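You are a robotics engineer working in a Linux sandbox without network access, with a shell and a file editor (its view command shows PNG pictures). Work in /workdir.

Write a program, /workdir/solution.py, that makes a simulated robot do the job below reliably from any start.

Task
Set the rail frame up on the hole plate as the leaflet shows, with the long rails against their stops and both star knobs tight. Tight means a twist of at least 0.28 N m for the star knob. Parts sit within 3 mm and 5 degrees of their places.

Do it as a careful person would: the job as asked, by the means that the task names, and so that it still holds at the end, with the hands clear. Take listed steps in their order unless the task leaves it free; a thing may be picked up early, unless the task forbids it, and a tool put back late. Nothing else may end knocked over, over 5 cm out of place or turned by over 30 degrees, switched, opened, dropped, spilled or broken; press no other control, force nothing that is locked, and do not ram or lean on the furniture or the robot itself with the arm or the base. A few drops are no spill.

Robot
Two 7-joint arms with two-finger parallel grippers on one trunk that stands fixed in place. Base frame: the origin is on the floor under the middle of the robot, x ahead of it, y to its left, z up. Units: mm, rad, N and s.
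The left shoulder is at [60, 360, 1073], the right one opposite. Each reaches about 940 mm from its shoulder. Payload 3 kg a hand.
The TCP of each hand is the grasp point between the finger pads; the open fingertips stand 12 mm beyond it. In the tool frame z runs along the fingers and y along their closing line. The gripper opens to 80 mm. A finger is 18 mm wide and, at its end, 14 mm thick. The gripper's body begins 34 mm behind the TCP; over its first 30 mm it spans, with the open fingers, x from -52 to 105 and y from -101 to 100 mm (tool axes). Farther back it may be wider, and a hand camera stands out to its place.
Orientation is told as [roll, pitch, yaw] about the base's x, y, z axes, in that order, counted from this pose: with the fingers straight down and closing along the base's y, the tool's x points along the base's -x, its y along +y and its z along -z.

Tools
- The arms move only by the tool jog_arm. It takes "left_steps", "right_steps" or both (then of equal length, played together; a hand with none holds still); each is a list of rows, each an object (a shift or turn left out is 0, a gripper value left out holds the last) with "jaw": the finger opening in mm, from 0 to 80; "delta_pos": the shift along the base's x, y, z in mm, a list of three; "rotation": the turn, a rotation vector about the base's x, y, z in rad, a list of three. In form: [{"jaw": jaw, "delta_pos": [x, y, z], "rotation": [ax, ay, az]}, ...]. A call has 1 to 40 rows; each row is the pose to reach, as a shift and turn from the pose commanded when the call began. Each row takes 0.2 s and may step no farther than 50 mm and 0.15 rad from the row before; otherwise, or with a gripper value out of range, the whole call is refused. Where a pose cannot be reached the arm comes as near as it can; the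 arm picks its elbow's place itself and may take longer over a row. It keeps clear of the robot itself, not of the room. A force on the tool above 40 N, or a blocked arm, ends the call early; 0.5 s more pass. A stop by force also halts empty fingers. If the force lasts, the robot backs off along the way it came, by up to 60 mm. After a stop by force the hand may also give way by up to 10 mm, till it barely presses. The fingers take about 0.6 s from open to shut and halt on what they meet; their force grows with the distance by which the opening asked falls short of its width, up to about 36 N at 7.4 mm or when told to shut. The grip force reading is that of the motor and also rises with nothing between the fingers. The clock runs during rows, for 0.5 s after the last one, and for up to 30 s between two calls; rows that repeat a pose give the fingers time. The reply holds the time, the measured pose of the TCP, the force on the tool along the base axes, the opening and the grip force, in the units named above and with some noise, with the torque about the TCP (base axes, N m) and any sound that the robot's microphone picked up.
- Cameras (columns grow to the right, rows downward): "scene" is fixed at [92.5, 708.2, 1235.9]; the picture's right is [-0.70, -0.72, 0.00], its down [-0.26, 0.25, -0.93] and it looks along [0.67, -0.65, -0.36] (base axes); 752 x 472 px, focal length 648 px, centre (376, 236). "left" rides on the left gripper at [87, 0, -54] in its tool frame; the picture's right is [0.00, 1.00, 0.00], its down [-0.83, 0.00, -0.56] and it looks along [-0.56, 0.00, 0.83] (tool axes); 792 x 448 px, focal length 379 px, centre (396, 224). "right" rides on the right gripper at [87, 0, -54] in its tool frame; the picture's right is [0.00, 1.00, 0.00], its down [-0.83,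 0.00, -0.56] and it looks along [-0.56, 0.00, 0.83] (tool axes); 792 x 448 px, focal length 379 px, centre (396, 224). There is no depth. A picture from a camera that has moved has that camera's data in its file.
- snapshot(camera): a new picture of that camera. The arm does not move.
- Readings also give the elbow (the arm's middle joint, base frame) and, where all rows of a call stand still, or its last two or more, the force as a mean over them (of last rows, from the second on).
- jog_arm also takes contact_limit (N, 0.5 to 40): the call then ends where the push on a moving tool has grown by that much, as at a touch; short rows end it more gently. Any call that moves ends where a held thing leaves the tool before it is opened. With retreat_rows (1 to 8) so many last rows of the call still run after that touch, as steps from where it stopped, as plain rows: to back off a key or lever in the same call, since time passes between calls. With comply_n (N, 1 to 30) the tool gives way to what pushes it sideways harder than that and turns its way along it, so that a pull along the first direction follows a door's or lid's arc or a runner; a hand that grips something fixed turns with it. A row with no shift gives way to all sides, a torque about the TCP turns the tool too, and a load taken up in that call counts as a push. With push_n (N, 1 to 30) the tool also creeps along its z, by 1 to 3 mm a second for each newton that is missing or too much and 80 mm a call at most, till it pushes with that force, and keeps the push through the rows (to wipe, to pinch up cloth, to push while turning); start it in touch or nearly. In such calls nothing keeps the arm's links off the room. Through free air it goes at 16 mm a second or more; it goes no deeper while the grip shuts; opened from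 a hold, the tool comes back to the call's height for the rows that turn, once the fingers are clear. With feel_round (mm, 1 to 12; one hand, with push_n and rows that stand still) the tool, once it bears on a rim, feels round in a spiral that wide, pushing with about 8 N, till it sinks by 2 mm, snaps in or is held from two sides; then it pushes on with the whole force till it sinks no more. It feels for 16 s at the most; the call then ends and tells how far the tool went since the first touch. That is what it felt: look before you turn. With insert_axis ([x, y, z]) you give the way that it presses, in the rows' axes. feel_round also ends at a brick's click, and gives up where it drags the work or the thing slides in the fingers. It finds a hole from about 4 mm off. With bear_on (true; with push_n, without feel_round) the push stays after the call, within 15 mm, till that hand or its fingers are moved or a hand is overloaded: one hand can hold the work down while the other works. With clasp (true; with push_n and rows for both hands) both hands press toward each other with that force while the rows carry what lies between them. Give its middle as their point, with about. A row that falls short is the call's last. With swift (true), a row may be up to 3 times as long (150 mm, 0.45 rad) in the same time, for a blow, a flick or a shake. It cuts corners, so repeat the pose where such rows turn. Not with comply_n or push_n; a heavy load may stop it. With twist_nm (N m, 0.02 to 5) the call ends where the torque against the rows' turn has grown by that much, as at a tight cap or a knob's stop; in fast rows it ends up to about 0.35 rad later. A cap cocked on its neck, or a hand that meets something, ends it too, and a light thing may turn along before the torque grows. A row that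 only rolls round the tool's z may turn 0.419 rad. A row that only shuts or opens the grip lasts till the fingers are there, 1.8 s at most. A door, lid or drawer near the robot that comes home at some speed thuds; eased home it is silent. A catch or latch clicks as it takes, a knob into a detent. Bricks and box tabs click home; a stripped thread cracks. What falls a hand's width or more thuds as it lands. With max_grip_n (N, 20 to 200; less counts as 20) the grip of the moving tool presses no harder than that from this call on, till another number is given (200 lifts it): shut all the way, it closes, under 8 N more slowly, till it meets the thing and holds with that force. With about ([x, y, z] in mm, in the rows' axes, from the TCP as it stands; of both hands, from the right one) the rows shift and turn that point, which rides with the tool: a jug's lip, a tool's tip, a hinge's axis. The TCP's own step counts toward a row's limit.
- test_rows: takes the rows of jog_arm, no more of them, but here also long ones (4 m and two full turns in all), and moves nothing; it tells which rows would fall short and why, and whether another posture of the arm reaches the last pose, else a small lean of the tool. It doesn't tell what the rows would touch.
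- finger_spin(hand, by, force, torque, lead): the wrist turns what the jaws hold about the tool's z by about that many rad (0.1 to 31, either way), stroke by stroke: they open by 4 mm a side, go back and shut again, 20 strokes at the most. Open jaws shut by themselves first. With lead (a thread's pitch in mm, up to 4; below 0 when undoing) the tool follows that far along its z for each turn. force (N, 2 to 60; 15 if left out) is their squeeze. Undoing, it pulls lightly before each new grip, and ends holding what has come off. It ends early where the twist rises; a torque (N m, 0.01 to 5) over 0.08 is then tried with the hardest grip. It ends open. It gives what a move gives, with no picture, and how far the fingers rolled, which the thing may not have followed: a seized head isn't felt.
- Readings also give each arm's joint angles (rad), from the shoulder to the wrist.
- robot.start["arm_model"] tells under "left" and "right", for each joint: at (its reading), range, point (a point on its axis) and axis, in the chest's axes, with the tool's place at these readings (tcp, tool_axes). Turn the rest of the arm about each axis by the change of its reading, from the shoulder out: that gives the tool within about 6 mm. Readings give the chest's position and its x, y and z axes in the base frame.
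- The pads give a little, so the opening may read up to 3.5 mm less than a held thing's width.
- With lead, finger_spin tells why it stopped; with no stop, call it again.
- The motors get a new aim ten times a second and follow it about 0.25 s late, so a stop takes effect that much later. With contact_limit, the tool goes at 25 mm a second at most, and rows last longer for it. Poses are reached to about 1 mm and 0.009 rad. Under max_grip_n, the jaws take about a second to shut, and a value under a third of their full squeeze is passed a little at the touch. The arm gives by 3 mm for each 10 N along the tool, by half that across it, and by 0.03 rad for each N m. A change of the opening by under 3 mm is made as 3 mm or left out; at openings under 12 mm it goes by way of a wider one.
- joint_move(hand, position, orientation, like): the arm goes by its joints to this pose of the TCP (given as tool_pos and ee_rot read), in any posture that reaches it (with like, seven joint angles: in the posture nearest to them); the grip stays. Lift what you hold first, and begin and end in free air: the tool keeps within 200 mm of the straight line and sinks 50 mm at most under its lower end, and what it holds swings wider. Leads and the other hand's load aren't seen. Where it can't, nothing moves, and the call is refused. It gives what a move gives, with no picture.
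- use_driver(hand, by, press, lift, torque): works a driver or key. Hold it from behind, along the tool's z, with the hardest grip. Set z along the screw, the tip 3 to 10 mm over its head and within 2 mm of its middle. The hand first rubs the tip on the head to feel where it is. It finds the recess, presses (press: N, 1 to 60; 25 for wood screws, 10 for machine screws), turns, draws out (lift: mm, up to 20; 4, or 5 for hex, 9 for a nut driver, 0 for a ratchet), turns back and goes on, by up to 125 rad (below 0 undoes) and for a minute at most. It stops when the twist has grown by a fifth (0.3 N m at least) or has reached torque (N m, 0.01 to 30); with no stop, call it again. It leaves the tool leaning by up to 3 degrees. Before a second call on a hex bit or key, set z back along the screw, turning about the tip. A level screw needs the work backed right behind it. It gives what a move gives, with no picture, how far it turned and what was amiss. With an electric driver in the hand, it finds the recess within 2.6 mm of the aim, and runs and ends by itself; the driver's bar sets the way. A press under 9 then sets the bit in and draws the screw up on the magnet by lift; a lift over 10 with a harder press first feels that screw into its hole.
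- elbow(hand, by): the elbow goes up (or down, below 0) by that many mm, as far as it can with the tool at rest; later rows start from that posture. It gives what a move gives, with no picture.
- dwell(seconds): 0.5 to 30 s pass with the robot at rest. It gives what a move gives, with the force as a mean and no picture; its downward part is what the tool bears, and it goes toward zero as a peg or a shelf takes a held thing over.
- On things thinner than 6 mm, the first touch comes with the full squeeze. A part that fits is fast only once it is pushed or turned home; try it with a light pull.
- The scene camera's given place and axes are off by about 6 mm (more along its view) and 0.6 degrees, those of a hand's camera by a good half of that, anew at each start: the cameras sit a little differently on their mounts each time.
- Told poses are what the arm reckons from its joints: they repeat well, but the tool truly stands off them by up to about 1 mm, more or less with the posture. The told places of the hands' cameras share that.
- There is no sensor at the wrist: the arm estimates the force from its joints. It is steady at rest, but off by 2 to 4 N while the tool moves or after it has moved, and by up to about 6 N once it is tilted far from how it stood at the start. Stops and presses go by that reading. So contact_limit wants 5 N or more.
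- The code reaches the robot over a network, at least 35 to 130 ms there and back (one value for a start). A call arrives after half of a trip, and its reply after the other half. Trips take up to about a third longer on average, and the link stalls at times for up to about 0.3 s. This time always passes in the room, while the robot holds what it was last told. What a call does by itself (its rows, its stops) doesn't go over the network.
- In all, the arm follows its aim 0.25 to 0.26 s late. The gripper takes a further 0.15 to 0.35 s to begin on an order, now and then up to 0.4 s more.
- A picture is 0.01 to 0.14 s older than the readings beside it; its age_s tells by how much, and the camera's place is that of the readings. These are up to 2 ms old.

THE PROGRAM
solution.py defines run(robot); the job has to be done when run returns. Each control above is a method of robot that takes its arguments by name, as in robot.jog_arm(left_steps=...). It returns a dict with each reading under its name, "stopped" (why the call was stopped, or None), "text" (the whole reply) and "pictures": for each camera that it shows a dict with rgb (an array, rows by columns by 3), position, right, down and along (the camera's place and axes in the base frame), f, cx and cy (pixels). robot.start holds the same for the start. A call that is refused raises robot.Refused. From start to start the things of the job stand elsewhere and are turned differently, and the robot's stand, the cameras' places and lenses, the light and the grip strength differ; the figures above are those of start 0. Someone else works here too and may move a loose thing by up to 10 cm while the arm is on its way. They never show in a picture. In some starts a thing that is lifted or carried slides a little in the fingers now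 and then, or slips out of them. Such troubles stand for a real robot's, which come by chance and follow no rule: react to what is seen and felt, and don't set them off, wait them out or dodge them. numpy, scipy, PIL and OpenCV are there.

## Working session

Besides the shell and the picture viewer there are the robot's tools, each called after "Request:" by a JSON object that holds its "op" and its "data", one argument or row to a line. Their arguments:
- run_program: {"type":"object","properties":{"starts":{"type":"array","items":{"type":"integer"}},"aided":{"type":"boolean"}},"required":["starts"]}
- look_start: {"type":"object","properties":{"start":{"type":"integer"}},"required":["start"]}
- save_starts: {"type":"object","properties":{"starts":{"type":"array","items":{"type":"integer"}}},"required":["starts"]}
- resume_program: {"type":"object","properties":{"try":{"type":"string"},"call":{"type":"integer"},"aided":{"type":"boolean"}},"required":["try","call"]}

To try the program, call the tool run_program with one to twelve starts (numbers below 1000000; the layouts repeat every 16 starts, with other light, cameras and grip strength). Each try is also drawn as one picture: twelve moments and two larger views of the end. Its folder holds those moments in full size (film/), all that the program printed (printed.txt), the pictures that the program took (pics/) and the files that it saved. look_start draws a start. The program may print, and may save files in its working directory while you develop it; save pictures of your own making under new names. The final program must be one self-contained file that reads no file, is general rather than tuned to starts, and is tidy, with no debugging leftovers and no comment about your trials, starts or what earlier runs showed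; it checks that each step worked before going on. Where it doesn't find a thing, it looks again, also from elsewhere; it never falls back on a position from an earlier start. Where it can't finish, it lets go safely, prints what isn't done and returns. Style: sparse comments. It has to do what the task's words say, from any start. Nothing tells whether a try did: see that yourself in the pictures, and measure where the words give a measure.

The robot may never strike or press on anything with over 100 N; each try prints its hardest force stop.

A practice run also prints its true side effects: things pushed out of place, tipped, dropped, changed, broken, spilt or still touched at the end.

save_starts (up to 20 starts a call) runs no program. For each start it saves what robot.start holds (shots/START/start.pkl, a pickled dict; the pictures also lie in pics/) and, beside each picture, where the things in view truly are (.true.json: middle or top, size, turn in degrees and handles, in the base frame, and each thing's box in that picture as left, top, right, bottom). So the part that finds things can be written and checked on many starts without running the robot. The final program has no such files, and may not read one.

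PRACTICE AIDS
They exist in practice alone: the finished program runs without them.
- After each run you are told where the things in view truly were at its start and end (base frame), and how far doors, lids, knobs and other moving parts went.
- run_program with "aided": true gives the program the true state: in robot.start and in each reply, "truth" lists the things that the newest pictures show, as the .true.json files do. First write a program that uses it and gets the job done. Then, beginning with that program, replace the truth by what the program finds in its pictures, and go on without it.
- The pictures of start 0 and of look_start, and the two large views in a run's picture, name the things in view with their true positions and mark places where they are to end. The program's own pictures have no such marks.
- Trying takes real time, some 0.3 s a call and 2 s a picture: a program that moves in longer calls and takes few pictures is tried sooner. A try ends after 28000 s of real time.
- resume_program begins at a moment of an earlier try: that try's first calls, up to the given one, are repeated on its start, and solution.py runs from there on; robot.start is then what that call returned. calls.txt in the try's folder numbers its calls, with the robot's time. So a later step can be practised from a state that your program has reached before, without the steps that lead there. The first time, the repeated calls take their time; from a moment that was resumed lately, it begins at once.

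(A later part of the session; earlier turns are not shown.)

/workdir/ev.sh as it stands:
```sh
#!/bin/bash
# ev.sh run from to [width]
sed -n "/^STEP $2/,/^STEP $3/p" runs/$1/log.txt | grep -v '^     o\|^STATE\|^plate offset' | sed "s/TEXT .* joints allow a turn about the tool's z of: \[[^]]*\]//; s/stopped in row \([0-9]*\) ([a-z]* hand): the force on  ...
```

Request:
{"op": "run_program", "data": {
  "starts": [220,222,237,239,225,226,227,228,229,230,231,232],
  "aided": true
}}

```text
start 220: the program ran to its end; ended at 1635 s after 667 calls; force stops 0; side effects: none; picture: runs/021_start220/film.png
truly, at the start (base frame, mm): stop pin middle [694.0, 285.0, 775.0], turned -77.0 degrees; stop pin middle [705.0, 236.0, 775.0], turned -77.0 degrees; stop pin middle [742.0, 296.0, 775.0], turned -77.0 degrees; stop pin middle [754.0, 247.0, 775.0], turned -77.0 degrees; stop pin middle [791.0, 307.0, 775.0], turned -77.0 degrees; stop pin middle [802.0, 259.0, 775.0], turned -77.0 degrees; earth post middle [851.0, 270.0, 778.0], turned -77.0 degrees; long frame rail middle [627.0, 182.0, 755.0], turned -88.0 degrees; short frame rail middle [675.0, -283.0, 755.0], turned -5.0 degrees; clamp bar middle [812.0, -392.0, 756.0], turned 1.0 degrees; thrust washer middle [677.0, -393.0, 754.0], turned -89.0 degrees; long frame rail middle [577.0, -198.0, 755.0], turned -91.0 degrees; short frame rail middle [792.0, -275.0, 755.0], turned 16.0 degrees; clamp bar middle [813.0, -447.0, 756.0], turned 1.0 degrees; thrust washer middle [678.0, -448.0, 754.0], turned -89.0 degrees; star knob middle [687.0, 394.0, 757.0], turned -76.0 degrees
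truly, at the end (base frame, mm): stop pin middle [880.0, 105.0, 777.0], turned -89.0 degrees; stop pin middle [680.0, -146.0, 777.0], turned -99.0 degrees; stop pin middle [680.0, 105.0, 777.0], turned -146.0 degrees; stop pin middle [830.0, 155.0, 777.0], turned -86.0 degrees; stop pin middle [730.0, 155.0, 777.0], turned -144.0 degrees; stop pin middle [880.0, -145.0, 777.0], turned -124.0 degrees; earth post middle [780.0, -195.0, 780.0], turned -77.0 degrees; long frame rail middle [712.0, -20.0, 783.0], turned -90.0 degrees; short frame rail middle [780.0, 55.0, 783.0], turned 0.0 degrees; clamp bar middle [781.0, 55.0, 804.0], turned 0.0 degrees; thrust washer middle [780.0, 54.0, 814.0], turned -65.0 degrees; long frame rail middle [848.0, -19.0, 783.0], turned -90.0 degrees; short frame rail middle [780.0, -95.0, 783.0], turned 0.0 degrees; clamp bar middle [781.0, -96.0, 804.0], turned 1.0 degrees; thrust washer middle [780.0, -95.0, 814.0], turned -69.0 degrees; star knob middle [780.0, 55.0, 835.0], turned 23.0 degrees
Setback: DROP stop pin.
Setback: DROP earth post.
Setback: DROP short rail.
Setback: DROP long rail.
Setback: DROP clamp bar.
Setback: DROP washer.
Setback: DROP star knob.

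start 222: the program ran to its end; ended at 2309 s after 1062 calls; force stops 0; side effects: none; picture: runs/021_start222/film.png
truly, at the start (base frame, mm): stop pin middle [688.0, 309.0, 775.0], turned -85.0 degrees; stop pin middle [693.0, 259.0, 775.0], turned -85.0 degrees; stop pin middle [738.0, 314.0, 775.0], turned -85.0 degrees; stop pin middle [743.0, 264.0, 775.0], turned -85.0 degrees; stop pin middle [788.0, 319.0, 775.0], turned -85.0 degrees; stop pin middle [793.0, 269.0, 775.0], turned -85.0 degrees; earth post middle [842.0, 274.0, 778.0], turned -85.0 degrees; long frame rail middle [582.0, 190.0, 755.0], turned -86.0 degrees; short frame rail middle [696.0, -296.0, 755.0], turned 1.0 degrees; clamp bar middle [843.0, -404.0, 756.0], turned -19.0 degrees; thrust washer middle [715.0, -361.0, 754.0], turned -109.0 degrees; long frame rail middle [591.0, -242.0, 755.0], turned -97.0 degrees; short frame rail middle [860.0, -262.0, 755.0], turned -26.0 degrees; clamp bar middle [826.0, -457.0, 756.0], turned -19.0 degrees; thrust washer middle [698.0, -413.0, 754.0], turned -109.0 degrees; star knob middle [707.0, 430.0, 757.0], turned -97.0 degrees
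truly, at the end (base frame, mm): stop pin middle [880.0, 105.0, 777.0], turned -142.0 degrees; stop pin middle [680.0, -145.0, 777.0], turned -114.0 degrees; stop pin middle [680.0, 105.0, 777.0], turned -94.0 degrees; stop pin middle [830.0, 155.0, 777.0], turned -151.0 degrees; stop pin middle [730.0, 155.0, 777.0], turned -132.0 degrees; stop pin middle [880.0, -146.0, 777.0], turned -125.0 degrees; earth post middle [780.0, -196.0, 780.0], turned -126.0 degrees; long frame rail middle [712.0, -21.0, 783.0], turned -90.0 degrees; short frame rail middle [779.0, 55.0, 783.0], turned 0.0 degrees; clamp bar middle [780.0, -95.0, 804.0], turned 0.0 degrees; thrust washer middle [780.0, 54.0, 814.0], turned -51.0 degrees; long frame rail middle [848.0, -19.0, 783.0], turned 90.0 degrees; short frame rail middle [780.0, -96.0, 783.0], turned 0.0 degrees; clamp bar middle [780.0, 55.0, 804.0], turned -180.0 degrees; thrust washer middle [780.0, -96.0, 814.0], turned 171.0 degrees; star knob middle [780.0, 55.0, 835.0], turned 44.0 degrees
Setback: DROP stop pin.
Setback: the stop pin does not go into its place.
Setback: the stop pin does not go into its place.
Setback: DROP earth post.
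Setback: the earth post slipped out of the fingers.
Setback: DROP short rail.
Setback: DROP clamp bar.
Setback: DROP washer.
Setback: DROP star knob.
Setback: the star knob slipped out of the fingers.
Setback: the star knob has slid in the fingers.

start 237: the program ran to its end; ended at 2685 s after 1019 calls; force stops 0; side effects: none; picture: runs/021_start237/film.png
truly, at the start (base frame, mm): stop pin middle [687.0, 294.0, 775.0], turned -89.0 degrees; stop pin middle [688.0, 244.0, 775.0], turned -89.0 degrees; stop pin middle [737.0, 295.0, 775.0], turned -89.0 degrees; stop pin middle [738.0, 245.0, 775.0], turned -89.0 degrees; stop pin middle [787.0, 297.0, 775.0], turned -89.0 degrees; stop pin middle [788.0, 247.0, 775.0], turned -89.0 degrees; earth post middle [838.0, 248.0, 778.0], turned -89.0 degrees; long frame rail middle [595.0, 167.0, 755.0], turned -85.0 degrees; short frame rail middle [701.0, -263.0, 755.0], turned -3.0 degrees; clamp bar middle [836.0, -425.0, 756.0], turned -26.0 degrees; thrust washer middle [714.0, -366.0, 754.0], turned -116.0 degrees; long frame rail middle [599.0, -202.0, 755.0], turned -91.0 degrees; short frame rail middle [850.0, -282.0, 755.0], turned 15.0 degrees; clamp bar middle [812.0, -475.0, 756.0], turned -26.0 degrees; thrust washer middle [690.0, -416.0, 754.0], turned -116.0 degrees; star knob middle [647.0, 423.0, 757.0], turned -72.0 degrees
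truly, at the end (base frame, mm): stop pin middle [880.0, 105.0, 777.0], turned -151.0 degrees; stop pin middle [679.0, -145.0, 777.0], turned -101.0 degrees; stop pin middle [680.0, 105.0, 777.0], turned -79.0 degrees; stop pin middle [830.0, 155.0, 777.0], turned -98.0 degrees; stop pin middle [730.0, 155.0, 777.0], turned -141.0 degrees; stop pin middle [880.0, -145.0, 777.0], turned -124.0 degrees; earth post middle [780.0, -195.0, 780.0], turned -132.0 degrees; long frame rail middle [712.0, -19.0, 783.0], turned -90.0 degrees; short frame rail middle [780.0, 55.0, 783.0], turned -180.0 degrees; clamp bar middle [779.0, -95.0, 804.0], turned 0.0 degrees; thrust washer middle [780.0, -95.0, 814.0], turned -98.0 degrees; long frame rail middle [848.0, -19.0, 783.0], turned 90.0 degrees; short frame rail middle [781.0, -95.0, 783.0], turned -180.0 degrees; clamp bar middle [780.0, 55.0, 804.0], turned 0.0 degrees; thrust washer middle [780.0, 54.0, 814.0], turned -87.0 degrees; star knob middle [768.0, 95.0, 785.0], turned -146.0 degrees
Setback: DROP stop pin.
Setback: DROP earth post.
Setback: DROP short rail.
Setback: DROP clamp bar.
Setback: DROP washer.
Setback: DROP star knob.
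Setback: there is no way to grip the star knob.
Setback: there is no way to grip the star knob.
Setback: there is no way to grip the star knob.
Setback: there is no way to grip the star knob.
left star knob FAILED the star knob was not found

start 239: the program ran to its end; ended at 1415 s after 590 calls; force stops 0; side effects: none; picture: runs/021_start239/film.png
truly, at the start (base frame, mm): stop pin middle [746.0, 322.0, 775.0], turned -104.0 degrees; stop pin middle [734.0, 274.0, 775.0], turned -104.0 degrees; stop pin middle [795.0, 310.0, 775.0], turned -104.0 degrees; stop pin middle [782.0, 261.0, 775.0], turned -104.0 degrees; stop pin middle [843.0, 297.0, 775.0], turned -104.0 degrees; stop pin middle [831.0, 249.0, 775.0], turned -104.0 degrees; earth post middle [879.0, 236.0, 778.0], turned -104.0 degrees; long frame rail middle [571.0, 136.0, 755.0], turned -91.0 degrees; short frame rail middle [707.0, -288.0, 755.0], turned 6.0 degrees; clamp bar middle [834.0, -393.0, 756.0], turned 20.0 degrees; thrust washer middle [707.0, -439.0, 754.0], turned -70.0 degrees; long frame rail middle [596.0, -217.0, 755.0], turned -83.0 degrees; short frame rail middle [828.0, -285.0, 755.0], turned 20.0 degrees; clamp bar middle [853.0, -445.0, 756.0], turned 20.0 degrees; thrust washer middle [726.0, -491.0, 754.0], turned -70.0 degrees; star knob middle [744.0, 421.0, 757.0], turned -102.0 degrees
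truly, at the end (base frame, mm): stop pin middle [680.0, -145.0, 777.0], turned -133.0 degrees; stop pin middle [880.0, 105.0, 777.0], turned -144.0 degrees; stop pin middle [830.0, 155.0, 777.0], turned -114.0 degrees; stop pin middle [680.0, 105.0, 777.0], turned -145.0 degrees; stop pin middle [880.0, -145.0, 777.0], turned -150.0 degrees; stop pin middle [730.0, 155.0, 777.0], turned -101.0 degrees; earth post middle [780.0, -196.0, 780.0], turned -85.0 degrees; long frame rail middle [712.0, -19.0, 783.0], turned 90.0 degrees; short frame rail middle [780.0, 55.0, 783.0], turned 0.0 degrees; clamp bar middle [781.0, 55.0, 804.0], turned 0.0 degrees; thrust washer middle [780.0, 55.0, 814.0], turned -40.0 degrees; long frame rail middle [848.0, -20.0, 783.0], turned 90.0 degrees; short frame rail middle [780.0, -95.0, 783.0], turned 0.0 degrees; clamp bar middle [780.0, -95.0, 804.0], turned 0.0 degrees; thrust washer middle [779.0, -96.0, 814.0], turned -43.0 degrees; star knob middle [780.0, 55.0, 835.0], turned 171.0 degrees
Setback: DROP stop pin.
Setback: DROP earth post.
Setback: DROP short rail.
Setback: DROP clamp bar.
Setback: DROP washer.
Setback: DROP star knob.

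start 225: the program ran to its end; ended at 2332 s after 983 calls; force stops 0; side effects: none; picture: runs/021_start225/film.png
truly, at the start (base frame, mm): stop pin middle [726.0, 283.0, 775.0], turned -84.0 degrees; stop pin middle [731.0, 233.0, 775.0], turned -84.0 degrees; stop pin middle [776.0, 288.0, 775.0], turned -84.0 degrees; stop pin middle [781.0, 238.0, 775.0], turned -84.0 degrees; stop pin middle [825.0, 293.0, 775.0], turned -84.0 degrees; stop pin middle [831.0, 244.0, 775.0], turned -84.0 degrees; earth post middle [881.0, 249.0, 778.0], turned -84.0 degrees; long frame rail middle [622.0, 153.0, 755.0], turned -89.0 degrees; short frame rail middle [676.0, -299.0, 755.0], turned -2.0 degrees; clamp bar middle [810.0, -372.0, 756.0], turned 3.0 degrees; thrust washer middle [675.0, -379.0, 754.0], turned -87.0 degrees; long frame rail middle [584.0, -207.0, 755.0], turned -93.0 degrees; short frame rail middle [853.0, -250.0, 755.0], turned -13.0 degrees; clamp bar middle [813.0, -427.0, 756.0], turned 3.0 degrees; thrust washer middle [678.0, -434.0, 754.0], turned -87.0 degrees; star knob middle [611.0, 372.0, 757.0], turned -54.0 degrees
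truly, at the end (base frame, mm): stop pin middle [880.0, 105.0, 777.0], turned -94.0 degrees; stop pin middle [680.0, -145.0, 777.0], turned -104.0 degrees; stop pin middle [680.0, 105.0, 777.0], turned -93.0 degrees; stop pin middle [830.0, 155.0, 777.0], turned -93.0 degrees; stop pin middle [730.0, 155.0, 777.0], turned 154.0 degrees; stop pin middle [880.0, -145.0, 777.0], turned -123.0 degrees; earth post middle [780.0, -195.0, 780.0], turned -128.0 degrees; long frame rail middle [712.0, -20.0, 783.0], turned -90.0 degrees; short frame rail middle [780.0, 55.0, 783.0], turned 0.0 degrees; clamp bar middle [780.0, 55.0, 804.0], turned 0.0 degrees; long frame rail middle [848.0, -19.0, 783.0], turned 90.0 degrees; short frame rail middle [781.0, -96.0, 783.0], turned 0.0 degrees; clamp bar middle [780.0, -95.0, 804.0], turned 0.0 degrees; thrust washer middle [780.0, -95.0, 814.0], turned -66.0 degrees; star knob middle [780.0, 55.0, 835.0], turned -122.0 degrees; star knob middle [791.0, -57.0, 788.0], turned -28.0 degrees
Setback: DROP stop pin.
Setback: DROP earth post.
Setback: DROP short rail.
Setback: DROP clamp bar.
Setback: DROP washer.
Setback: DROP star knob.
Setback: the star knob is not on its stud.
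Setback: the star knob is not on its stud.
Setback: there is no way to grip the star knob.
Setback: there is no way to grip the star knob.
Setback: there is no way to grip the star knob.
right star knob FAILED it failed six times

start 226: the program ran to its end; ended at 1497 s after 646 calls; force stops 0; side effects: none; picture: runs/021_start226/film.png
truly, at the start (base frame, mm): stop pin middle [710.0, 299.0, 775.0], turned -80.0 degrees; stop pin middle [718.0, 249.0, 775.0], turned -80.0 degrees; stop pin middle [759.0, 307.0, 775.0], turned -80.0 degrees; stop pin middle [767.0, 258.0, 775.0], turned -80.0 degrees; stop pin middle [808.0, 315.0, 775.0], turned -80.0 degrees; stop pin middle [817.0, 266.0, 775.0], turned -80.0 degrees; earth post middle [866.0, 274.0, 778.0], turned -80.0 degrees; long frame rail middle [592.0, 179.0, 755.0], turned -94.0 degrees; short frame rail middle [700.0, -264.0, 755.0], turned 8.0 degrees; clamp bar middle [863.0, -393.0, 756.0], turned 2.0 degrees; thrust washer middle [728.0, -398.0, 754.0], turned -88.0 degrees; long frame rail middle [610.0, -197.0, 755.0], turned -89.0 degrees; short frame rail middle [820.0, -331.0, 755.0], turned 1.0 degrees; clamp bar middle [865.0, -448.0, 756.0], turned 2.0 degrees; thrust washer middle [730.0, -453.0, 754.0], turned -88.0 degrees; star knob middle [743.0, 390.0, 757.0], turned -88.0 degrees
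truly, at the end (base frame, mm): stop pin middle [880.0, 105.0, 777.0], turned -115.0 degrees; stop pin middle [680.0, -145.0, 777.0], turned -109.0 degrees; stop pin middle [680.0, 105.0, 777.0], turned -92.0 degrees; stop pin middle [830.0, 155.0, 777.0], turned -89.0 degrees; stop pin middle [730.0, 155.0, 777.0], turned -81.0 degrees; stop pin middle [880.0, -145.0, 777.0], turned -124.0 degrees; earth post middle [780.0, -195.0, 780.0], turned -127.0 degrees; long frame rail middle [712.0, -20.0, 783.0], turned -90.0 degrees; short frame rail middle [780.0, 55.0, 783.0], turned 0.0 degrees; clamp bar middle [780.0, 55.0, 804.0], turned -180.0 degrees; thrust washer middle [780.0, 55.0, 814.0], turned -77.0 degrees; long frame rail middle [848.0, -20.0, 783.0], turned 90.0 degrees; short frame rail middle [780.0, -95.0, 783.0], turned 0.0 degrees; clamp bar middle [781.0, -95.0, 804.0], turned 0.0 degrees; thrust washer middle [780.0, -95.0, 814.0], turned -68.0 degrees; star knob middle [780.0, 55.0, 835.0], turned -166.0 degrees
Setback: DROP stop pin.
Setback: DROP earth post.
Setback: DROP short rail.
Setback: DROP clamp bar.
Setback: DROP washer.
Setback: DROP star knob.
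Setback: the star knob could not be taken.

start 227: the program ran to its end; ended at 3985 s after 1704 calls; force stops 0; side effects: none; picture: runs/021_start227/film.png
truly, at the start (base frame, mm): stop pin middle [717.0, 270.0, 775.0], turned -74.0 degrees; stop pin middle [731.0, 222.0, 775.0], turned -74.0 degrees; stop pin middle [765.0, 283.0, 775.0], turned -74.0 degrees; stop pin middle [779.0, 235.0, 775.0], turned -74.0 degrees; stop pin middle [813.0, 297.0, 775.0], turned -74.0 degrees; stop pin middle [827.0, 249.0, 775.0], turned -74.0 degrees; earth post middle [875.0, 263.0, 778.0], turned -74.0 degrees; long frame rail middle [586.0, 195.0, 755.0], turned -93.0 degrees; short frame rail middle [686.0, -298.0, 755.0], turned -19.0 degrees; clamp bar middle [846.0, -402.0, 756.0], turned 4.0 degrees; thrust washer middle [712.0, -411.0, 754.0], turned -86.0 degrees; long frame rail middle [592.0, -220.0, 755.0], turned -91.0 degrees; short frame rail middle [827.0, -315.0, 755.0], turned -9.0 degrees; clamp bar middle [850.0, -457.0, 756.0], turned 4.0 degrees; thrust washer middle [715.0, -466.0, 754.0], turned -86.0 degrees; star knob middle [705.0, 394.0, 757.0], turned -100.0 degrees
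truly, at the end (base frame, mm): stop pin middle [880.0, 105.0, 777.0], turned -65.0 degrees; stop pin middle [680.0, -145.0, 777.0], turned -98.0 degrees; stop pin middle [680.0, 105.0, 777.0], turned 146.0 degrees; stop pin middle [830.0, 155.0, 777.0], turned -83.0 degrees; stop pin middle [730.0, 154.0, 777.0], turned -57.0 degrees; stop pin middle [880.0, -145.0, 777.0], turned -123.0 degrees; earth post middle [780.0, -196.0, 780.0], turned -111.0 degrees; long frame rail middle [599.0, -35.0, 755.0], turned -90.0 degrees; short frame rail middle [696.0, -202.0, 788.0], turned -9.0 degrees; clamp bar middle [780.0, 54.0, 798.0], turned 0.0 degrees; thrust washer middle [780.0, 55.0, 808.0], turned -47.0 degrees; long frame rail middle [848.0, -19.0, 783.0], turned -90.0 degrees; short frame rail middle [780.0, -96.0, 783.0], turned 0.0 degrees; clamp bar middle [780.0, -95.0, 804.0], turned 0.0 degrees; thrust washer middle [763.0, -187.0, 783.0], turned -131.0 degrees; star knob middle [780.0, 55.0, 835.0], turned -172.0 degrees
Setback: DROP stop pin.
Setback: DROP earth post.
Setback: DROP short rail.
left short rail FAILED the short rail was not found
Setback: the short rail slipped out of the fingers.
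Setback: the long rail could not be gripped at its end.
Setback: the long rail stuck on its way.
Setback: the long rail does not go into its place.
Setback: the long rail does not go into its place.
Setback: the long rail does not go into its place.
Setback: the long rail does not go into its place.
Setback: the long rail does not go into its place.
Setback: the long rail does not go into its place.
near long rail FAILED it failed six times
Setback: DROP clamp bar.
Setback: DROP washer.
Setback: there is no way to grip the washer.
Setback: there is no way to grip the washer.
Setback: there is no way to grip the washer.
right washer FAILED the washer was not found
Setback: DROP star knob.

start 228: the program ran to its end; ended at 1558 s after 655 calls; force stops 0; side effects: none; picture: runs/021_start228/film.png
truly, at the start (base frame, mm): stop pin middle [780.0, 313.0, 775.0], turned -112.0 degrees; stop pin middle [761.0, 267.0, 775.0], turned -112.0 degrees; stop pin middle [826.0, 294.0, 775.0], turned -112.0 degrees; stop pin middle [808.0, 248.0, 775.0], turned -112.0 degrees; stop pin middle [873.0, 275.0, 775.0], turned -112.0 degrees; stop pin middle [854.0, 229.0, 775.0], turned -112.0 degrees; earth post middle [900.0, 210.0, 778.0], turned -112.0 degrees; long frame rail middle [591.0, 196.0, 755.0], turned -83.0 degrees; short frame rail middle [700.0, -248.0, 755.0], turned 0.0 degrees; clamp bar middle [834.0, -421.0, 756.0], turned -26.0 degrees; thrust washer middle [713.0, -361.0, 754.0], turned -116.0 degrees; long frame rail middle [611.0, -183.0, 755.0], turned -90.0 degrees; short frame rail middle [843.0, -259.0, 755.0], turned 23.0 degrees; clamp bar middle [810.0, -470.0, 756.0], turned -26.0 degrees; thrust washer middle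 [689.0, -410.0, 754.0], turned -116.0 degrees; star knob middle [681.0, 343.0, 757.0], turned -112.0 degrees
truly, at the end (base frame, mm): stop pin middle [680.0, -145.0, 777.0], turned -141.0 degrees; stop pin middle [880.0, 105.0, 777.0], turned -142.0 degrees; stop pin middle [830.0, 155.0, 777.0], turned -122.0 degrees; stop pin middle [680.0, 105.0, 777.0], turned -141.0 degrees; stop pin middle [880.0, -145.0, 777.0], turned -159.0 degrees; stop pin middle [730.0, 155.0, 777.0], turned -132.0 degrees; earth post middle [780.0, -195.0, 780.0], turned 11.0 degrees; long frame rail middle [712.0, -20.0, 783.0], turned -90.0 degrees; short frame rail middle [779.0, 54.0, 783.0], turned 0.0 degrees; clamp bar middle [780.0, -95.0, 804.0], turned 0.0 degrees; thrust washer middle [780.0, -96.0, 814.0], turned -134.0 degrees; long frame rail middle [848.0, -19.0, 783.0], turned -90.0 degrees; short frame rail middle [780.0, -96.0, 783.0], turned 0.0 degrees; clamp bar middle [780.0, 54.0, 804.0], turned 0.0 degrees; thrust washer middle [780.0, 54.0, 814.0], turned -110.0 degrees; star knob middle [780.0, 55.0, 835.0], turned 148.0 degrees
Setback: DROP stop pin.
Setback: DROP earth post.
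Setback: DROP short rail.
Setback: DROP clamp bar.
Setback: the washer slipped out of the fingers.
Setback: DROP washer.
Setback: DROP star knob.

start 229: the program ran to its end; ended at 2722 s after 1186 calls; force stops 2, the hardest at 48 N; side effects: none; picture: runs/021_start229/film.png
truly, at the start (base frame, mm): stop pin middle [722.0, 290.0, 775.0], turned -76.0 degrees; stop pin middle [734.0, 241.0, 775.0], turned -76.0 degrees; stop pin middle [771.0, 302.0, 775.0], turned -76.0 degrees; stop pin middle [783.0, 253.0, 775.0], turned -76.0 degrees; stop pin middle [820.0, 314.0, 775.0], turned -76.0 degrees; stop pin middle [831.0, 265.0, 775.0], turned -76.0 degrees; earth post middle [880.0, 277.0, 778.0], turned -76.0 degrees; long frame rail middle [633.0, 203.0, 755.0], turned -95.0 degrees; short frame rail middle [688.0, -263.0, 755.0], turned 9.0 degrees; clamp bar middle [799.0, -404.0, 756.0], turned -13.0 degrees; thrust washer middle [668.0, -373.0, 754.0], turned -103.0 degrees; long frame rail middle [584.0, -139.0, 755.0], turned -85.0 degrees; short frame rail middle [838.0, -302.0, 755.0], turned -2.0 degrees; clamp bar middle [786.0, -457.0, 756.0], turned -13.0 degrees; thrust washer middle [655.0, -426.0, 754.0], turned -103.0 degrees; star knob middle [678.0, 412.0, 757.0], turned -123.0 degrees
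truly, at the end (base frame, mm): stop pin middle [880.0, 105.0, 777.0], turned -144.0 degrees; stop pin middle [679.0, -145.0, 777.0], turned -101.0 degrees; stop pin middle [680.0, 105.0, 777.0], turned -144.0 degrees; stop pin middle [830.0, 155.0, 777.0], turned -85.0 degrees; stop pin middle [730.0, 155.0, 777.0], turned -134.0 degrees; stop pin middle [880.0, -145.0, 777.0], turned -123.0 degrees; earth post middle [832.0, 217.0, 752.0], turned -119.0 degrees; long frame rail middle [712.0, -20.0, 783.0], turned -90.0 degrees; short frame rail middle [779.0, 54.0, 783.0], turned -1.0 degrees; clamp bar middle [780.0, -95.0, 804.0], turned 0.0 degrees; thrust washer middle [780.0, 55.0, 814.0], turned -2.0 degrees; long frame rail middle [848.0, -19.0, 783.0], turned 90.0 degrees; short frame rail middle [779.0, -95.0, 783.0], turned 0.0 degrees; clamp bar middle [780.0, 54.0, 804.0], turned 0.0 degrees; thrust washer middle [780.0, -96.0, 814.0], turned -80.0 degrees; star knob middle [780.0, 55.0, 835.0], turned 152.0 degrees
Setback: DROP stop pin.
Setback: DROP earth post.
earth post FAILED the earth post was not found
Setback: DROP short rail.
Setback: the long rail stuck on its way.
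Setback: DROP clamp bar.
Setback: DROP washer.
Setback: DROP star knob.

start 230: the program ran to its end; ended at 1550 s after 637 calls; force stops 0; side effects: none; picture: runs/021_start230/film.png
truly, at the start (base frame, mm): stop pin middle [735.0, 298.0, 775.0], turned -106.0 degrees; stop pin middle [722.0, 250.0, 775.0], turned -106.0 degrees; stop pin middle [783.0, 285.0, 775.0], turned -106.0 degrees; stop pin middle [770.0, 236.0, 775.0], turned -106.0 degrees; stop pin middle [831.0, 271.0, 775.0], turned -106.0 degrees; stop pin middle [818.0, 223.0, 775.0], turned -106.0 degrees; earth post middle [866.0, 210.0, 778.0], turned -106.0 degrees; long frame rail middle [604.0, 155.0, 755.0], turned -88.0 degrees; short frame rail middle [681.0, -282.0, 755.0], turned 23.0 degrees; clamp bar middle [832.0, -427.0, 756.0], turned -23.0 degrees; thrust washer middle [708.0, -373.0, 754.0], turned -113.0 degrees; long frame rail middle [577.0, -215.0, 755.0], turned -92.0 degrees; short frame rail middle [843.0, -297.0, 755.0], turned 3.0 degrees; clamp bar middle [811.0, -477.0, 756.0], turned -23.0 degrees; thrust washer middle [686.0, -424.0, 754.0], turned -113.0 degrees; star knob middle [611.0, 375.0, 757.0], turned -110.0 degrees
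truly, at the end (base frame, mm): stop pin middle [680.0, -145.0, 777.0], turned -135.0 degrees; stop pin middle [880.0, 105.0, 777.0], turned -146.0 degrees; stop pin middle [830.0, 155.0, 777.0], turned -116.0 degrees; stop pin middle [680.0, 105.0, 777.0], turned -147.0 degrees; stop pin middle [880.0, -145.0, 777.0], turned -146.0 degrees; stop pin middle [730.0, 155.0, 777.0], turned -136.0 degrees; earth post middle [780.0, -196.0, 780.0], turned -76.0 degrees; long frame rail middle [712.0, -20.0, 783.0], turned -90.0 degrees; short frame rail middle [779.0, 55.0, 783.0], turned 0.0 degrees; clamp bar middle [780.0, -95.0, 804.0], turned 0.0 degrees; thrust washer middle [780.0, -95.0, 814.0], turned 168.0 degrees; long frame rail middle [848.0, -20.0, 783.0], turned 90.0 degrees; short frame rail middle [780.0, -96.0, 783.0], turned 0.0 degrees; clamp bar middle [780.0, 55.0, 804.0], turned 0.0 degrees; thrust washer middle [780.0, 55.0, 814.0], turned -80.0 degrees; star knob middle [780.0, 55.0, 835.0], turned 171.0 degrees
Setback: DROP stop pin.
Setback: DROP earth post.
Setback: DROP short rail.
Setback: DROP long rail.
Setback: DROP clamp bar.
Setback: DROP washer.
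Setback: DROP star knob.

start 231: the program ran to its end; ended at 1570 s after 654 calls; force stops 0; side effects: none; picture: runs/021_start231/film.png
truly, at the start (base frame, mm): stop pin middle [672.0, 284.0, 775.0], turned -77.0 degrees; stop pin middle [683.0, 236.0, 775.0], turned -77.0 degrees; stop pin middle [721.0, 296.0, 775.0], turned -77.0 degrees; stop pin middle [732.0, 247.0, 775.0], turned -77.0 degrees; stop pin middle [769.0, 307.0, 775.0], turned -77.0 degrees; stop pin middle [781.0, 258.0, 775.0], turned -77.0 degrees; earth post middle [829.0, 270.0, 778.0], turned -77.0 degrees; long frame rail middle [584.0, 215.0, 755.0], turned -92.0 degrees; short frame rail middle [717.0, -285.0, 755.0], turned -6.0 degrees; clamp bar middle [878.0, -371.0, 756.0], turned -4.0 degrees; thrust washer middle [744.0, -361.0, 754.0], turned -94.0 degrees; long frame rail middle [579.0, -175.0, 755.0], turned -91.0 degrees; short frame rail middle [836.0, -267.0, 755.0], turned 25.0 degrees; clamp bar middle [874.0, -425.0, 756.0], turned -4.0 degrees; thrust washer middle [740.0, -416.0, 754.0], turned -94.0 degrees; star knob middle [704.0, 403.0, 757.0], turned -92.0 degrees
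truly, at the end (base frame, mm): stop pin middle [880.0, 105.0, 777.0], turned -89.0 degrees; stop pin middle [680.0, -146.0, 777.0], turned -99.0 degrees; stop pin middle [680.0, 105.0, 777.0], turned -88.0 degrees; stop pin middle [830.0, 155.0, 777.0], turned -85.0 degrees; stop pin middle [730.0, 155.0, 777.0], turned -135.0 degrees; stop pin middle [880.0, -145.0, 777.0], turned -125.0 degrees; earth post middle [780.0, -195.0, 780.0], turned -93.0 degrees; long frame rail middle [712.0, -20.0, 783.0], turned -90.0 degrees; short frame rail middle [780.0, 55.0, 783.0], turned 0.0 degrees; clamp bar middle [780.0, -95.0, 804.0], turned 0.0 degrees; thrust washer middle [780.0, -95.0, 814.0], turned -5.0 degrees; long frame rail middle [848.0, -19.0, 783.0], turned -90.0 degrees; short frame rail middle [780.0, -95.0, 783.0], turned -2.0 degrees; clamp bar middle [780.0, 55.0, 804.0], turned 0.0 degrees; star knob middle [780.0, 55.0, 835.0], turned -159.0 degrees; star knob middle [780.0, -95.0, 835.0], turned 150.0 degrees
Setback: DROP stop pin.
Setback: DROP earth post.
Setback: DROP short rail.
Setback: DROP long rail.
Setback: DROP clamp bar.
Setback: DROP washer.
Setback: DROP star knob.

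start 232: the program ran to its end; ended at 1454 s after 639 calls; force stops 0; side effects: none; picture: runs/021_start232/film.png
truly, at the start (base frame, mm): stop pin middle [659.0, 309.0, 775.0], turned -90.0 degrees; stop pin middle [659.0, 259.0, 775.0], turned -90.0 degrees; stop pin middle [709.0, 308.0, 775.0], turned -90.0 degrees; stop pin middle [709.0, 258.0, 775.0], turned -90.0 degrees; stop pin middle [759.0, 308.0, 775.0], turned -90.0 degrees; stop pin middle [759.0, 258.0, 775.0], turned -90.0 degrees; earth post middle [809.0, 258.0, 778.0], turned -90.0 degrees; long frame rail middle [584.0, 198.0, 755.0], turned -93.0 degrees; short frame rail middle [698.0, -276.0, 755.0], turned 3.0 degrees; clamp bar middle [878.0, -386.0, 756.0], turned 24.0 degrees; thrust washer middle [755.0, -440.0, 754.0], turned -66.0 degrees; long frame rail middle [583.0, -200.0, 755.0], turned -92.0 degrees; short frame rail middle [839.0, -292.0, 755.0], turned -11.0 degrees; clamp bar middle [900.0, -436.0, 756.0], turned 24.0 degrees; thrust washer middle [777.0, -490.0, 754.0], turned -66.0 degrees; star knob middle [706.0, 394.0, 757.0], turned -115.0 degrees
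truly, at the end (base frame, mm): stop pin middle [680.0, -146.0, 777.0], turned -122.0 degrees; stop pin middle [880.0, 104.0, 777.0], turned -111.0 degrees; stop pin middle [830.0, 155.0, 777.0], turned -101.0 degrees; stop pin middle [680.0, 105.0, 777.0], turned -110.0 degrees; stop pin middle [880.0, -145.0, 777.0], turned -136.0 degrees; stop pin middle [730.0, 155.0, 777.0], turned -101.0 degrees; earth post middle [780.0, -195.0, 780.0], turned -122.0 degrees; long frame rail middle [712.0, -20.0, 783.0], turned -90.0 degrees; short frame rail middle [780.0, 55.0, 783.0], turned 1.0 degrees; clamp bar middle [780.0, 55.0, 804.0], turned 1.0 degrees; thrust washer middle [781.0, 55.0, 814.0], turned -36.0 degrees; long frame rail middle [848.0, -19.0, 783.0], turned 90.0 degrees; short frame rail middle [780.0, -95.0, 783.0], turned 180.0 degrees; clamp bar middle [781.0, -95.0, 804.0], turned 0.0 degrees; thrust washer middle [780.0, -95.0, 814.0], turned -17.0 degrees; star knob middle [780.0, 55.0, 835.0], turned 169.0 degrees
Setback: DROP stop pin.
Setback: DROP earth post.
Setback: DROP short rail.
Setback: DROP long rail.
Setback: DROP clamp bar.
Setback: DROP washer.
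Setback: DROP star knob.
```

```bash
cd /workdir; ./ev.sh 021_start225 'right star' 'the last' 175 | grep -v "jog 40\|jog 9 \[-3" | awk '/SETBACK there is no way/{n++} n<1' | head -130
```

```text
STEP right star knob 1235
 1237.0 l jog 2 [ 0.42 75.54 135.13] F [0.7, -0.7, 0.2] jaw 61.8 0.0 
 1241.6 l jog 20 [ 65.74 441.19 42.33] F [-0.6, -1.1, 0.7] jaw 52.9 0.1 
refind star knob [ 64.28 440.93 -28.48] [-1.09 -0.73 -0.25] 0.64 True
 1243.1 l jog 4 [ 64.02 440.91 21.09] F [-0.4, -1.1, -0.2] jaw 52.9 0.1 
 1244.8 l jog 6 c9.0 [ 64.42 440.81 0.39] F [0.0, -1.0, 0.1] jaw 52.9 0.1 
 1246.7 l jog 2 [ 64.42 440.91 0.39] F [0.0, -1.0, 0.3] jaw 40.3 21.6 
 1248.2 l jog 5 [ 64.32 441.21 27.49] F [-0.5, -1.3, 0.6] jaw 40.3 22.0 
 1252.4 l jog 18 [-84.35 168.64 80.59] F [0.5, -0.3, 0.2] jaw 40.3 22.0 
DROP star knob [-84.35 168.64 80.59]
 1253.5 l jog 2 [-84.35 168.74 80.59] F [0.6, -0.2, 0.7] jaw 49.6 0.2 
 TRUTH star knob [-128. 322. -11.] 60.0 tilt 67
SETBACK DROP star knob
 1257.2 l jog 3 [-84.75 168.64 135.49] F [0.6, -1.0, -0.1] jaw 49.6 0.1 
 1259.0 l jog 6 [-114.35 168.73 189.39] F [0.4, -0.2, 1.1] jaw 79.5 0.1 
 1261.3 l jog 5 [-143.2 252.93 135.07] F [0.6, 0.1, 0.6] jaw 79.5 0.1 
 1263.0 l jog 5 [-142.24 372.71 134.56] F [-0.1, -0.7, 1.3] jaw 79.5 0.1 
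examine star knob [-113.01 312.76 -5. ] -> [-112.05 319.92 -17.73] axis [-0.92 0.04 0.4 ] [np.float64(0.22), np.float64(0.57)] [True, True, True] False True
 1275.4 l jog 38 [-138.88 321.09 38.47] F [-0.5, -0.9, 0.8] jaw 52.5 0.0 
refind star knob [-113.21 318. -17.76] [-1.16 -1.92 -0.03] 0.59 True
 1276.9 l jog 4 [-139.97 321.92 16.69] F [1.1, -0.6, 1.4] jaw 52.5 0.1 
 1278.6 l jog 6 c9.0 [-139.47 320.93 -3.91] F [1.4, -0.2, 1.6] jaw 52.5 0.0 
 1280.3 l jog 2 [-139.37 322.03 -4.21] F [1.0, 0.3, 1.0] jaw 41.4 21.7 
 1281.8 l jog 5 [-139.67 321.32 22.99] F [0.5, -0.7, 0.2] jaw 41.4 22.3 
 1291.9 l jog 5 [-184.13 -8.15 27.19] F [0.3, -1.0, 0.7] jaw 41.4 22.4 
grip star knob [-0.54 0.24 0.39] [ 0.27 0.52 -4.41] 0.53 0.56
 1295.0 l jog 9 c7 [-181.84 -9.88 3.3 ] F [-0.4, -0.6, 1.8] jaw 41.4 22.2 TOUCH9
 1296.0 l jog 2 c7 [-182.24 -9.68 3.3 ] F [0.5, -1.4, 5.9] jaw 41.4 22.0 
 1297.7 l jog 2 [-182.24 -9.58 3.3 ] F [-0.3, -0.9, 1.7] jaw 52.2 0.1 
 1299.3 l jog 5 [-183.14 -9.08 43.5 ] F [-0.8, -0.6, 1.6] jaw 52.2 0.1 
refind star knob [-182.26 -12.46 -27.95] [-0.26 -2.46 0.05] 0.72 True
 1313.0 l jog 21 [-309.93 489.99 259.64] F [-0.7, -1.5, 0.6] jaw 52.2 0.1 
 1324.9 r jog 14 [-183.2 -12.34 43.01] F [-1.1, -0.1, 1.1] jaw 52.2 0.0 
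refind star knob [-183.54 -10.7 -28.28] [-1.28 1.76 -0.34] 0.74 True
 1326.4 r jog 4 [-182.94 -11.24 20.33] F [-1.2, 0.3, 1.9] jaw 52.2 0.1 
 1328.0 r jog 5 c9.0 [-183.14 -10.44 1.03] F [-0.2, 0.2, 1.4] jaw 52.2 0.0 
 1329.8 r jog 2 [-183.14 -10.44 1.03] F [-0.1, 0.2, 1.4] jaw 40.3 21.9 
 1331.3 r jog 5 [-183.54 -10.74 27.53] F [-0.5, 0.6, 1.5] jaw 40.3 21.7 
 1335.1 r jog 16 [ -0. -74.5 104.33] F [0.3, 0.6, 0.3] jaw 40.3 21.6 
grip star knob [0.3 0.07 0.04] [ -1.24 -12.63 -0.16] 0.64 0.67
 1336.6 r jog 2 [ 0.03 -74.38 95.39] F [0.0, 0.6, 0.8] jaw 40.3 21.6 
 1337.6 r jog 2 [ 0.72 -75.18 95.29] F [-0.5, 0.5, 0.0] jaw 40.3 22.1 
 1338.5 r jog 2 [ -0.18 -74.58 95.19] F [-0.6, 0.1, 1.1] jaw 40.3 22.1 
 1340.8 r jog 11 c6 [ -0.18 -74.98 91.29] F [-1.9, -0.2, 1.2] jaw 40.3 22.5 TOUCH9
knob base [ -0.86 -75.29 62.01]
 1368.2 r fin 0 {'by': 14, 'force': 20, 'torque': 0.5, 'lead': 1.5} [ 2.32 -75.48 94.49] F [-0.2, -0.5, 2.1] jaw 0.0 17.5 the grip shut on nothing 
 TEXT fingers rolled: 5.061 | strokes: 2 | stopped: the grip shut on nothing
knob [ -0.71 -74.97 58.36] -1.488 0.27 [0. 0. 0.]
 1370.2 r jog 6 [ 2.49 -75.75 108.94] F [-1.0, 1.4, 1.5] jaw 61.8 0.0 
knob [ 0.5 -75.1 54.89] -1.436 0.16 [-0.1 -0.37 0. ]
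 1372.3 r jog 6 [ 1.78 -75.66 123.97] F [0.3, 0.1, 1.1] jaw 61.8 0.1 
SETBACK the star knob is not on its stud
 1373.2 r jog 2 [ 2.28 -75.86 134.77] F [-1.3, 0.9, 0.4] jaw 61.8 0.0 
 1379.2 r jog 27 [-30.02 -75.48 190.27] F [-0.8, -1.2, 0.3] jaw 79.9 0.0 
 1403.4 l jog 5 [-31.85 67.98 134.63] F [-0.2, 0.6, 1.2] jaw 79.9 0.0 
examine star knob [-1.48 7.56 -5. ] -> [ 0.86 -2.34 35.27] axis [-0. 0.01 -1. ] [np.float64(0.32), np.float64(0.64)] [True, True, True] False True
 1433.7 r jog 13 [ 0.31 -3.09 76.44] F [-1.1, -1.7, 1.6] jaw 33.3 0.0 
refind star knob [ 0.08 -1.92 34.62] [-0.78 0.42 -0.65] 0.59 True
 1435.2 r jog 4 [-0.35 -2.27 54.46] F [0.1, -0.6, 0.6] jaw 33.3 0.1 
 1436.7 r jog 5 c9.0 [-0.75 -2.37 34.56] F [-1.5, -1.2, 1.3] jaw 33.3 0.0 
 1438.1 r jog 2 [-0.75 -2.37 34.46] F [-1.4, -1.1, 1.1] jaw 21.1 21.9 
 1439.6 r jog 5 [-1.15 -2.07 61.76] F [-0.9, 0.1, 0.0] jaw 21.1 21.7 
grip star knob [ 0.44 0.06 -0.45] [ 3.45 -3.35 -0.99] 0.64 0.67
meeting [-70.03 -0.35 175.46] [ 0.02 0.99 -0.12] [-70.7 28.78 178.47] [ 0.02 -0.99 -0.12] (np.float64(582.8019074696485), np.float64(1.894073794422067)) (np.float64(585.200332
 1448.7 r jog 36 [-69.97 -0.43 175.74] F [-0.4, 0.8, 1.3] jaw 21.1 21.8 
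 1455.5 l jog 31 [-74.5 157.88 193.61] F [-2.8, -2.1, 1.4] jaw 52.2 0.1 
 1457.4 l jog 7 [-71.42 58.29 181.41] F [-3.8, -1.1, 1.6] jaw 52.2 0.1 
 1459.5 l jog 7 c9.0 [-70.47 28.08 178.93] F [-3.0, 0.0, 1.4] jaw 52.2 0.2 
 1461.3 l jog 2 [-70.37 28.48 178.73] F [-3.0, -0.5, 1.5] jaw 40.3 22.1 
 1462.4 r jog 2 [-69.68 -0.63 174.94] F [-0.3, 0.6, 2.6] jaw 31.8 0.1 
 1464.0 r jog 5 [-70.85 -29.93 179.44] F [-0.7, 0.5, 2.7] jaw 31.8 0.0 
 1465.6 r jog 5 [ -73.5 -129.83 191.04] F [-1.1, 1.3, 3.8] jaw 31.8 0.1 
 1478.1 r jog 7 [-310. -489.53 260.04] F [-0.4, -0.1, 1.0] jaw 31.8 0.1 
 1488.9 l jog 8 [-182.13 -9.45 26.53] F [0.0, -1.0, 0.0] jaw 40.3 22.0 
grip star knob [ 0.54 0.55 -5.75] [ -3.55 -16.07 2.26] 0.28 0.67
 1491.4 l jog 7 c7 [-182.03 -9.97 6.18] F [0.4, -1.3, 1.0] jaw 40.3 22.6 
 1492.5 l jog 2 [-182.03 -9.97 6.18] F [0.2, -1.4, 0.6] jaw 52.2 0.0 
 1494.1 l jog 5 [-181.93 -9.77 47.88] F [0.9, -1.6, -0.1] jaw 52.2 0.0 
refind star knob [-181.61 -10.59 -28.16] [ 0.39 -0.59 -0.16] 0.67 True
 1505.8 l jog 12 [-309.98 490.17 259.94] F [-0.1, -1.3, -0.4] jaw 52.2 0.0 
 1516.9 r jog 10 [-181.3 -10.65 43.14] F [-1.4, 0.5, 1.9] jaw 52.2 0.0 
refind star knob [-182.12 -9.22 -28.42] [-0.52 1.37 -0.26] 0.71 True
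 1518.3 r jog 4 [-182.36 -9.94 20.45] F [-0.7, 0.3, 1.5] jaw 52.2 0.0 
 1519.9 r jog 5 c9.0 [-182.06 -8.74 0.95] F [0.3, 0.5, 1.6] jaw 52.2 0.0 
 1521.2 r jog 2 [-182.56 -8.24 0.35] F [0.0, 1.2, 1.7] jaw 40.3 22.4 
 1522.8 r jog 5 [-181.86 -9.35 27.95] F [-0.2, 0.1, 0.8] jaw 40.3 22.4 
 1526.5 r jog 16 [ -0.32 -74.6 103.95] F [-0.8, 0.7, 0.8] jaw 40.3 21.7 
grip star knob [0.61 0.05 0.23] [-2.97 -8.22 0.75] 0.56 0.59
 1528.0 r jog 2 [ -0.2 -74.49 94.24] F [-0.6, 0.8, 0.1] jaw 40.3 21.9 
 1530.1 r jog 11 c6 [ -0.1 -74.39 91.24] F [-0.5, 0.4, 1.5] jaw 40.3 22.3 TOUCH8
knob base [ -0.28 -74.54 62.7 ]
 1552.3 r fin 0 {'by': 14, 'force': 20, 'torque': 0.5, 'lead': 1.5} [ -0.3 -73.99 88.54] F [-0.1, -0.3, 1.0] jaw 0.0 17.1 the grip shut on nothing 
 TEXT fingers rolled: 5.061 | strokes: 2 | stopped: the grip shut on nothing
knob [ -1.29 -74.96 60.73] -0.854 0.27 [0. 0. 0.]
 1554.3 r jog 6 [ -0.46 -74.14 103.71] F [-0.3, 0.4, 1.4] jaw 61.8 0.1 
knob [ -0.11 -74.82 64.47] -0.493 0.17 [-0.23 -0.37 0. ]
 1556.6 r jog 6 [ -0.65 -74.45 118.23] F [0.0, -1.1, 1.3] jaw 61.8 0.1 
SETBACK the star knob is not on its stud
 1557.5 r jog 2 [ -0.65 -74.45 135.73] F [-0.6, -0.6, 1.8] jaw 61.8 0.0 
 1563.5 r jog 27 [-29.65 -74.98 189.53] F [-0.9, -2.3, 0.3] jaw 79.9 0.0 
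 1565.3 r jog 3 [ -20.05 -107.26 134.86] F [-2.0, -0.6, -0.7] jaw 79.9 0.0 
 1567.0 r jog 5 [-20.47 13.78 134.94] F [-0.8, -3.1, 0.3] jaw 79.9 0.1 
examine star knob [ 9.89 -46.75 -5. ] -> [ 9.42 -53.99 19.95] axis [0.11 0.99 0.04] [np.float64(0.26), np.float64(0.45)] [True, True, True] False True
 1576.3 r jog 7 [ -80.24 -149.94 189.81] F [-0.2, -1.1, 0.0] jaw 79.9 0.1 
 1578.8 r jog 5 [-15.12 -96.72 135.32] F [-1.5, -1.8, 0.3] jaw 79.9 0.0 
 1580.5 r jog 5 [-16.29 22.62 135.33] F [-0.4, -2.3, -0.3] jaw 79.9 0.0 
examine star knob [ 14.31 -37.15 -5. ] -> [ 9.61 -53.54 17.83] axis [0.11 0.99 0.06] [np.float64(0.32), np.float64(0.52)] [True, True, True] False True
 1589.1 r jog 3 [-79.49 -0.29 189.46] F [-1.2, -3.0, 1.3] jaw 79.9 0.1 
 1591.5 r jog 6 [ -16.11 -114.25 135. ] F [-1.8, -1.4, 0.8] jaw 79.9 0.2 
 1593.1 r jog 5 [-16.34 6.51 135.38] F [-0.9, -2.1, -0.1] jaw 79.9 0.0 
examine star knob [ 13.85 -53.83 -5. ] -> [ 9.75 -53.73 18.28] axis [0.11 0.99 0.06] [np.float64(0.31), np.float64(0.48)] [True, True, True] False True
 1609.1 r jog 20 [ 10.46 -46.64 62.56] F [-1.0, 0.2, -0.1] jaw 32.9 0.1 
refind star knob [ 9.05 -53.29 17.89] [-0.56 0.25 0.06] 0.53 True
 1610.6 r jog 4 [ 8.84 -45.89 42.48] F [0.8, 2.3, 2.7] jaw 32.9 0.1 
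 1611.6 r jog 2 [ 9.53 -46.59 41.08] F [-1.8, 3.3, 3.0] jaw 32.9 0.0 
 1612.7 r jog 5 c9.0 [ 9.83 -46.6 41.08] F [-0.1, -0.3, 2.1] jaw 32.9 0.1 TOUCH3
 1613.8 r jog 3 [ 9.73 -47.6 62.18] F [-0.6, 0.1, 0.7] jaw 32.9 0.0 
 1615.2 r jog 3 [ 8.93 -47.09 136.08] F [-1.1, 0.9, 0.5] jaw 32.9 0.0 
 1619.3 r jog 18 [-20.48 -53.92 189.18] F [-0.2, -1.9, 0.1] jaw 79.9 0.0 
 1621.1 r jog 3 [ -21.18 -109.84 135.28] F [-0.9, -1.5, -1.1] jaw 79.9 0.0 
 1622.7 r jog 5 [-21.99 11.45 134.69] F [-0.7, -2.5, 0.3] jaw 79.9 0.0 
examine star knob [ 8.61 -49.2 -5. ] -> [ 9.59 -54.27 17.98] axis [0.11 0.99 0.1 ] [np.float64(0.26), np.float64(0.52)] [True, True, True] False True
 1630.9 r jog 3 [-79.8 0.28 190.22] F [-0.9, -2.2, 1.1] jaw 79.9 0.1 
 1633.3 r jog 6 [ -16.24 -115.17 135.33] F [-1.3, -1.7, -0.1] jaw 79.9 0.0 
 1634.9 r jog 5 [-17.01 6.98 133.89] F [-1.7, -2.1, 0.2] jaw 79.9 0.1 
examine star knob [ 13.24 -54.18 -5. ] -> [ 9.55 -54.15 17.49] axis [0.11 0.99 0.11] [np.float64(0.31), np.float64(0.45)] [True, True, True] False True
 1643.0 r jog 5 [-15.33 -89.35 135.6 ] F [-1.6, -2.6, 0.3] jaw 79.9 0.0 
 1644.7 r jog 5 [-15.71 30.93 135.04] F [-1.5, -1.5, -0.6] jaw 79.9 0.0 
examine star knob [ 15.23 -29.15 -25.27] -> [ 9.37 -53.56 16.64] axis [0.12 0.98 0.14] [np.float64(0.31), np.float64(0.52)] [True, True, True] False True
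 1651.0 r jog 5 [ -5.77 -100.95 135.38] F [-1.3, -1.5, 0.0] jaw 79.9 0.1 
```

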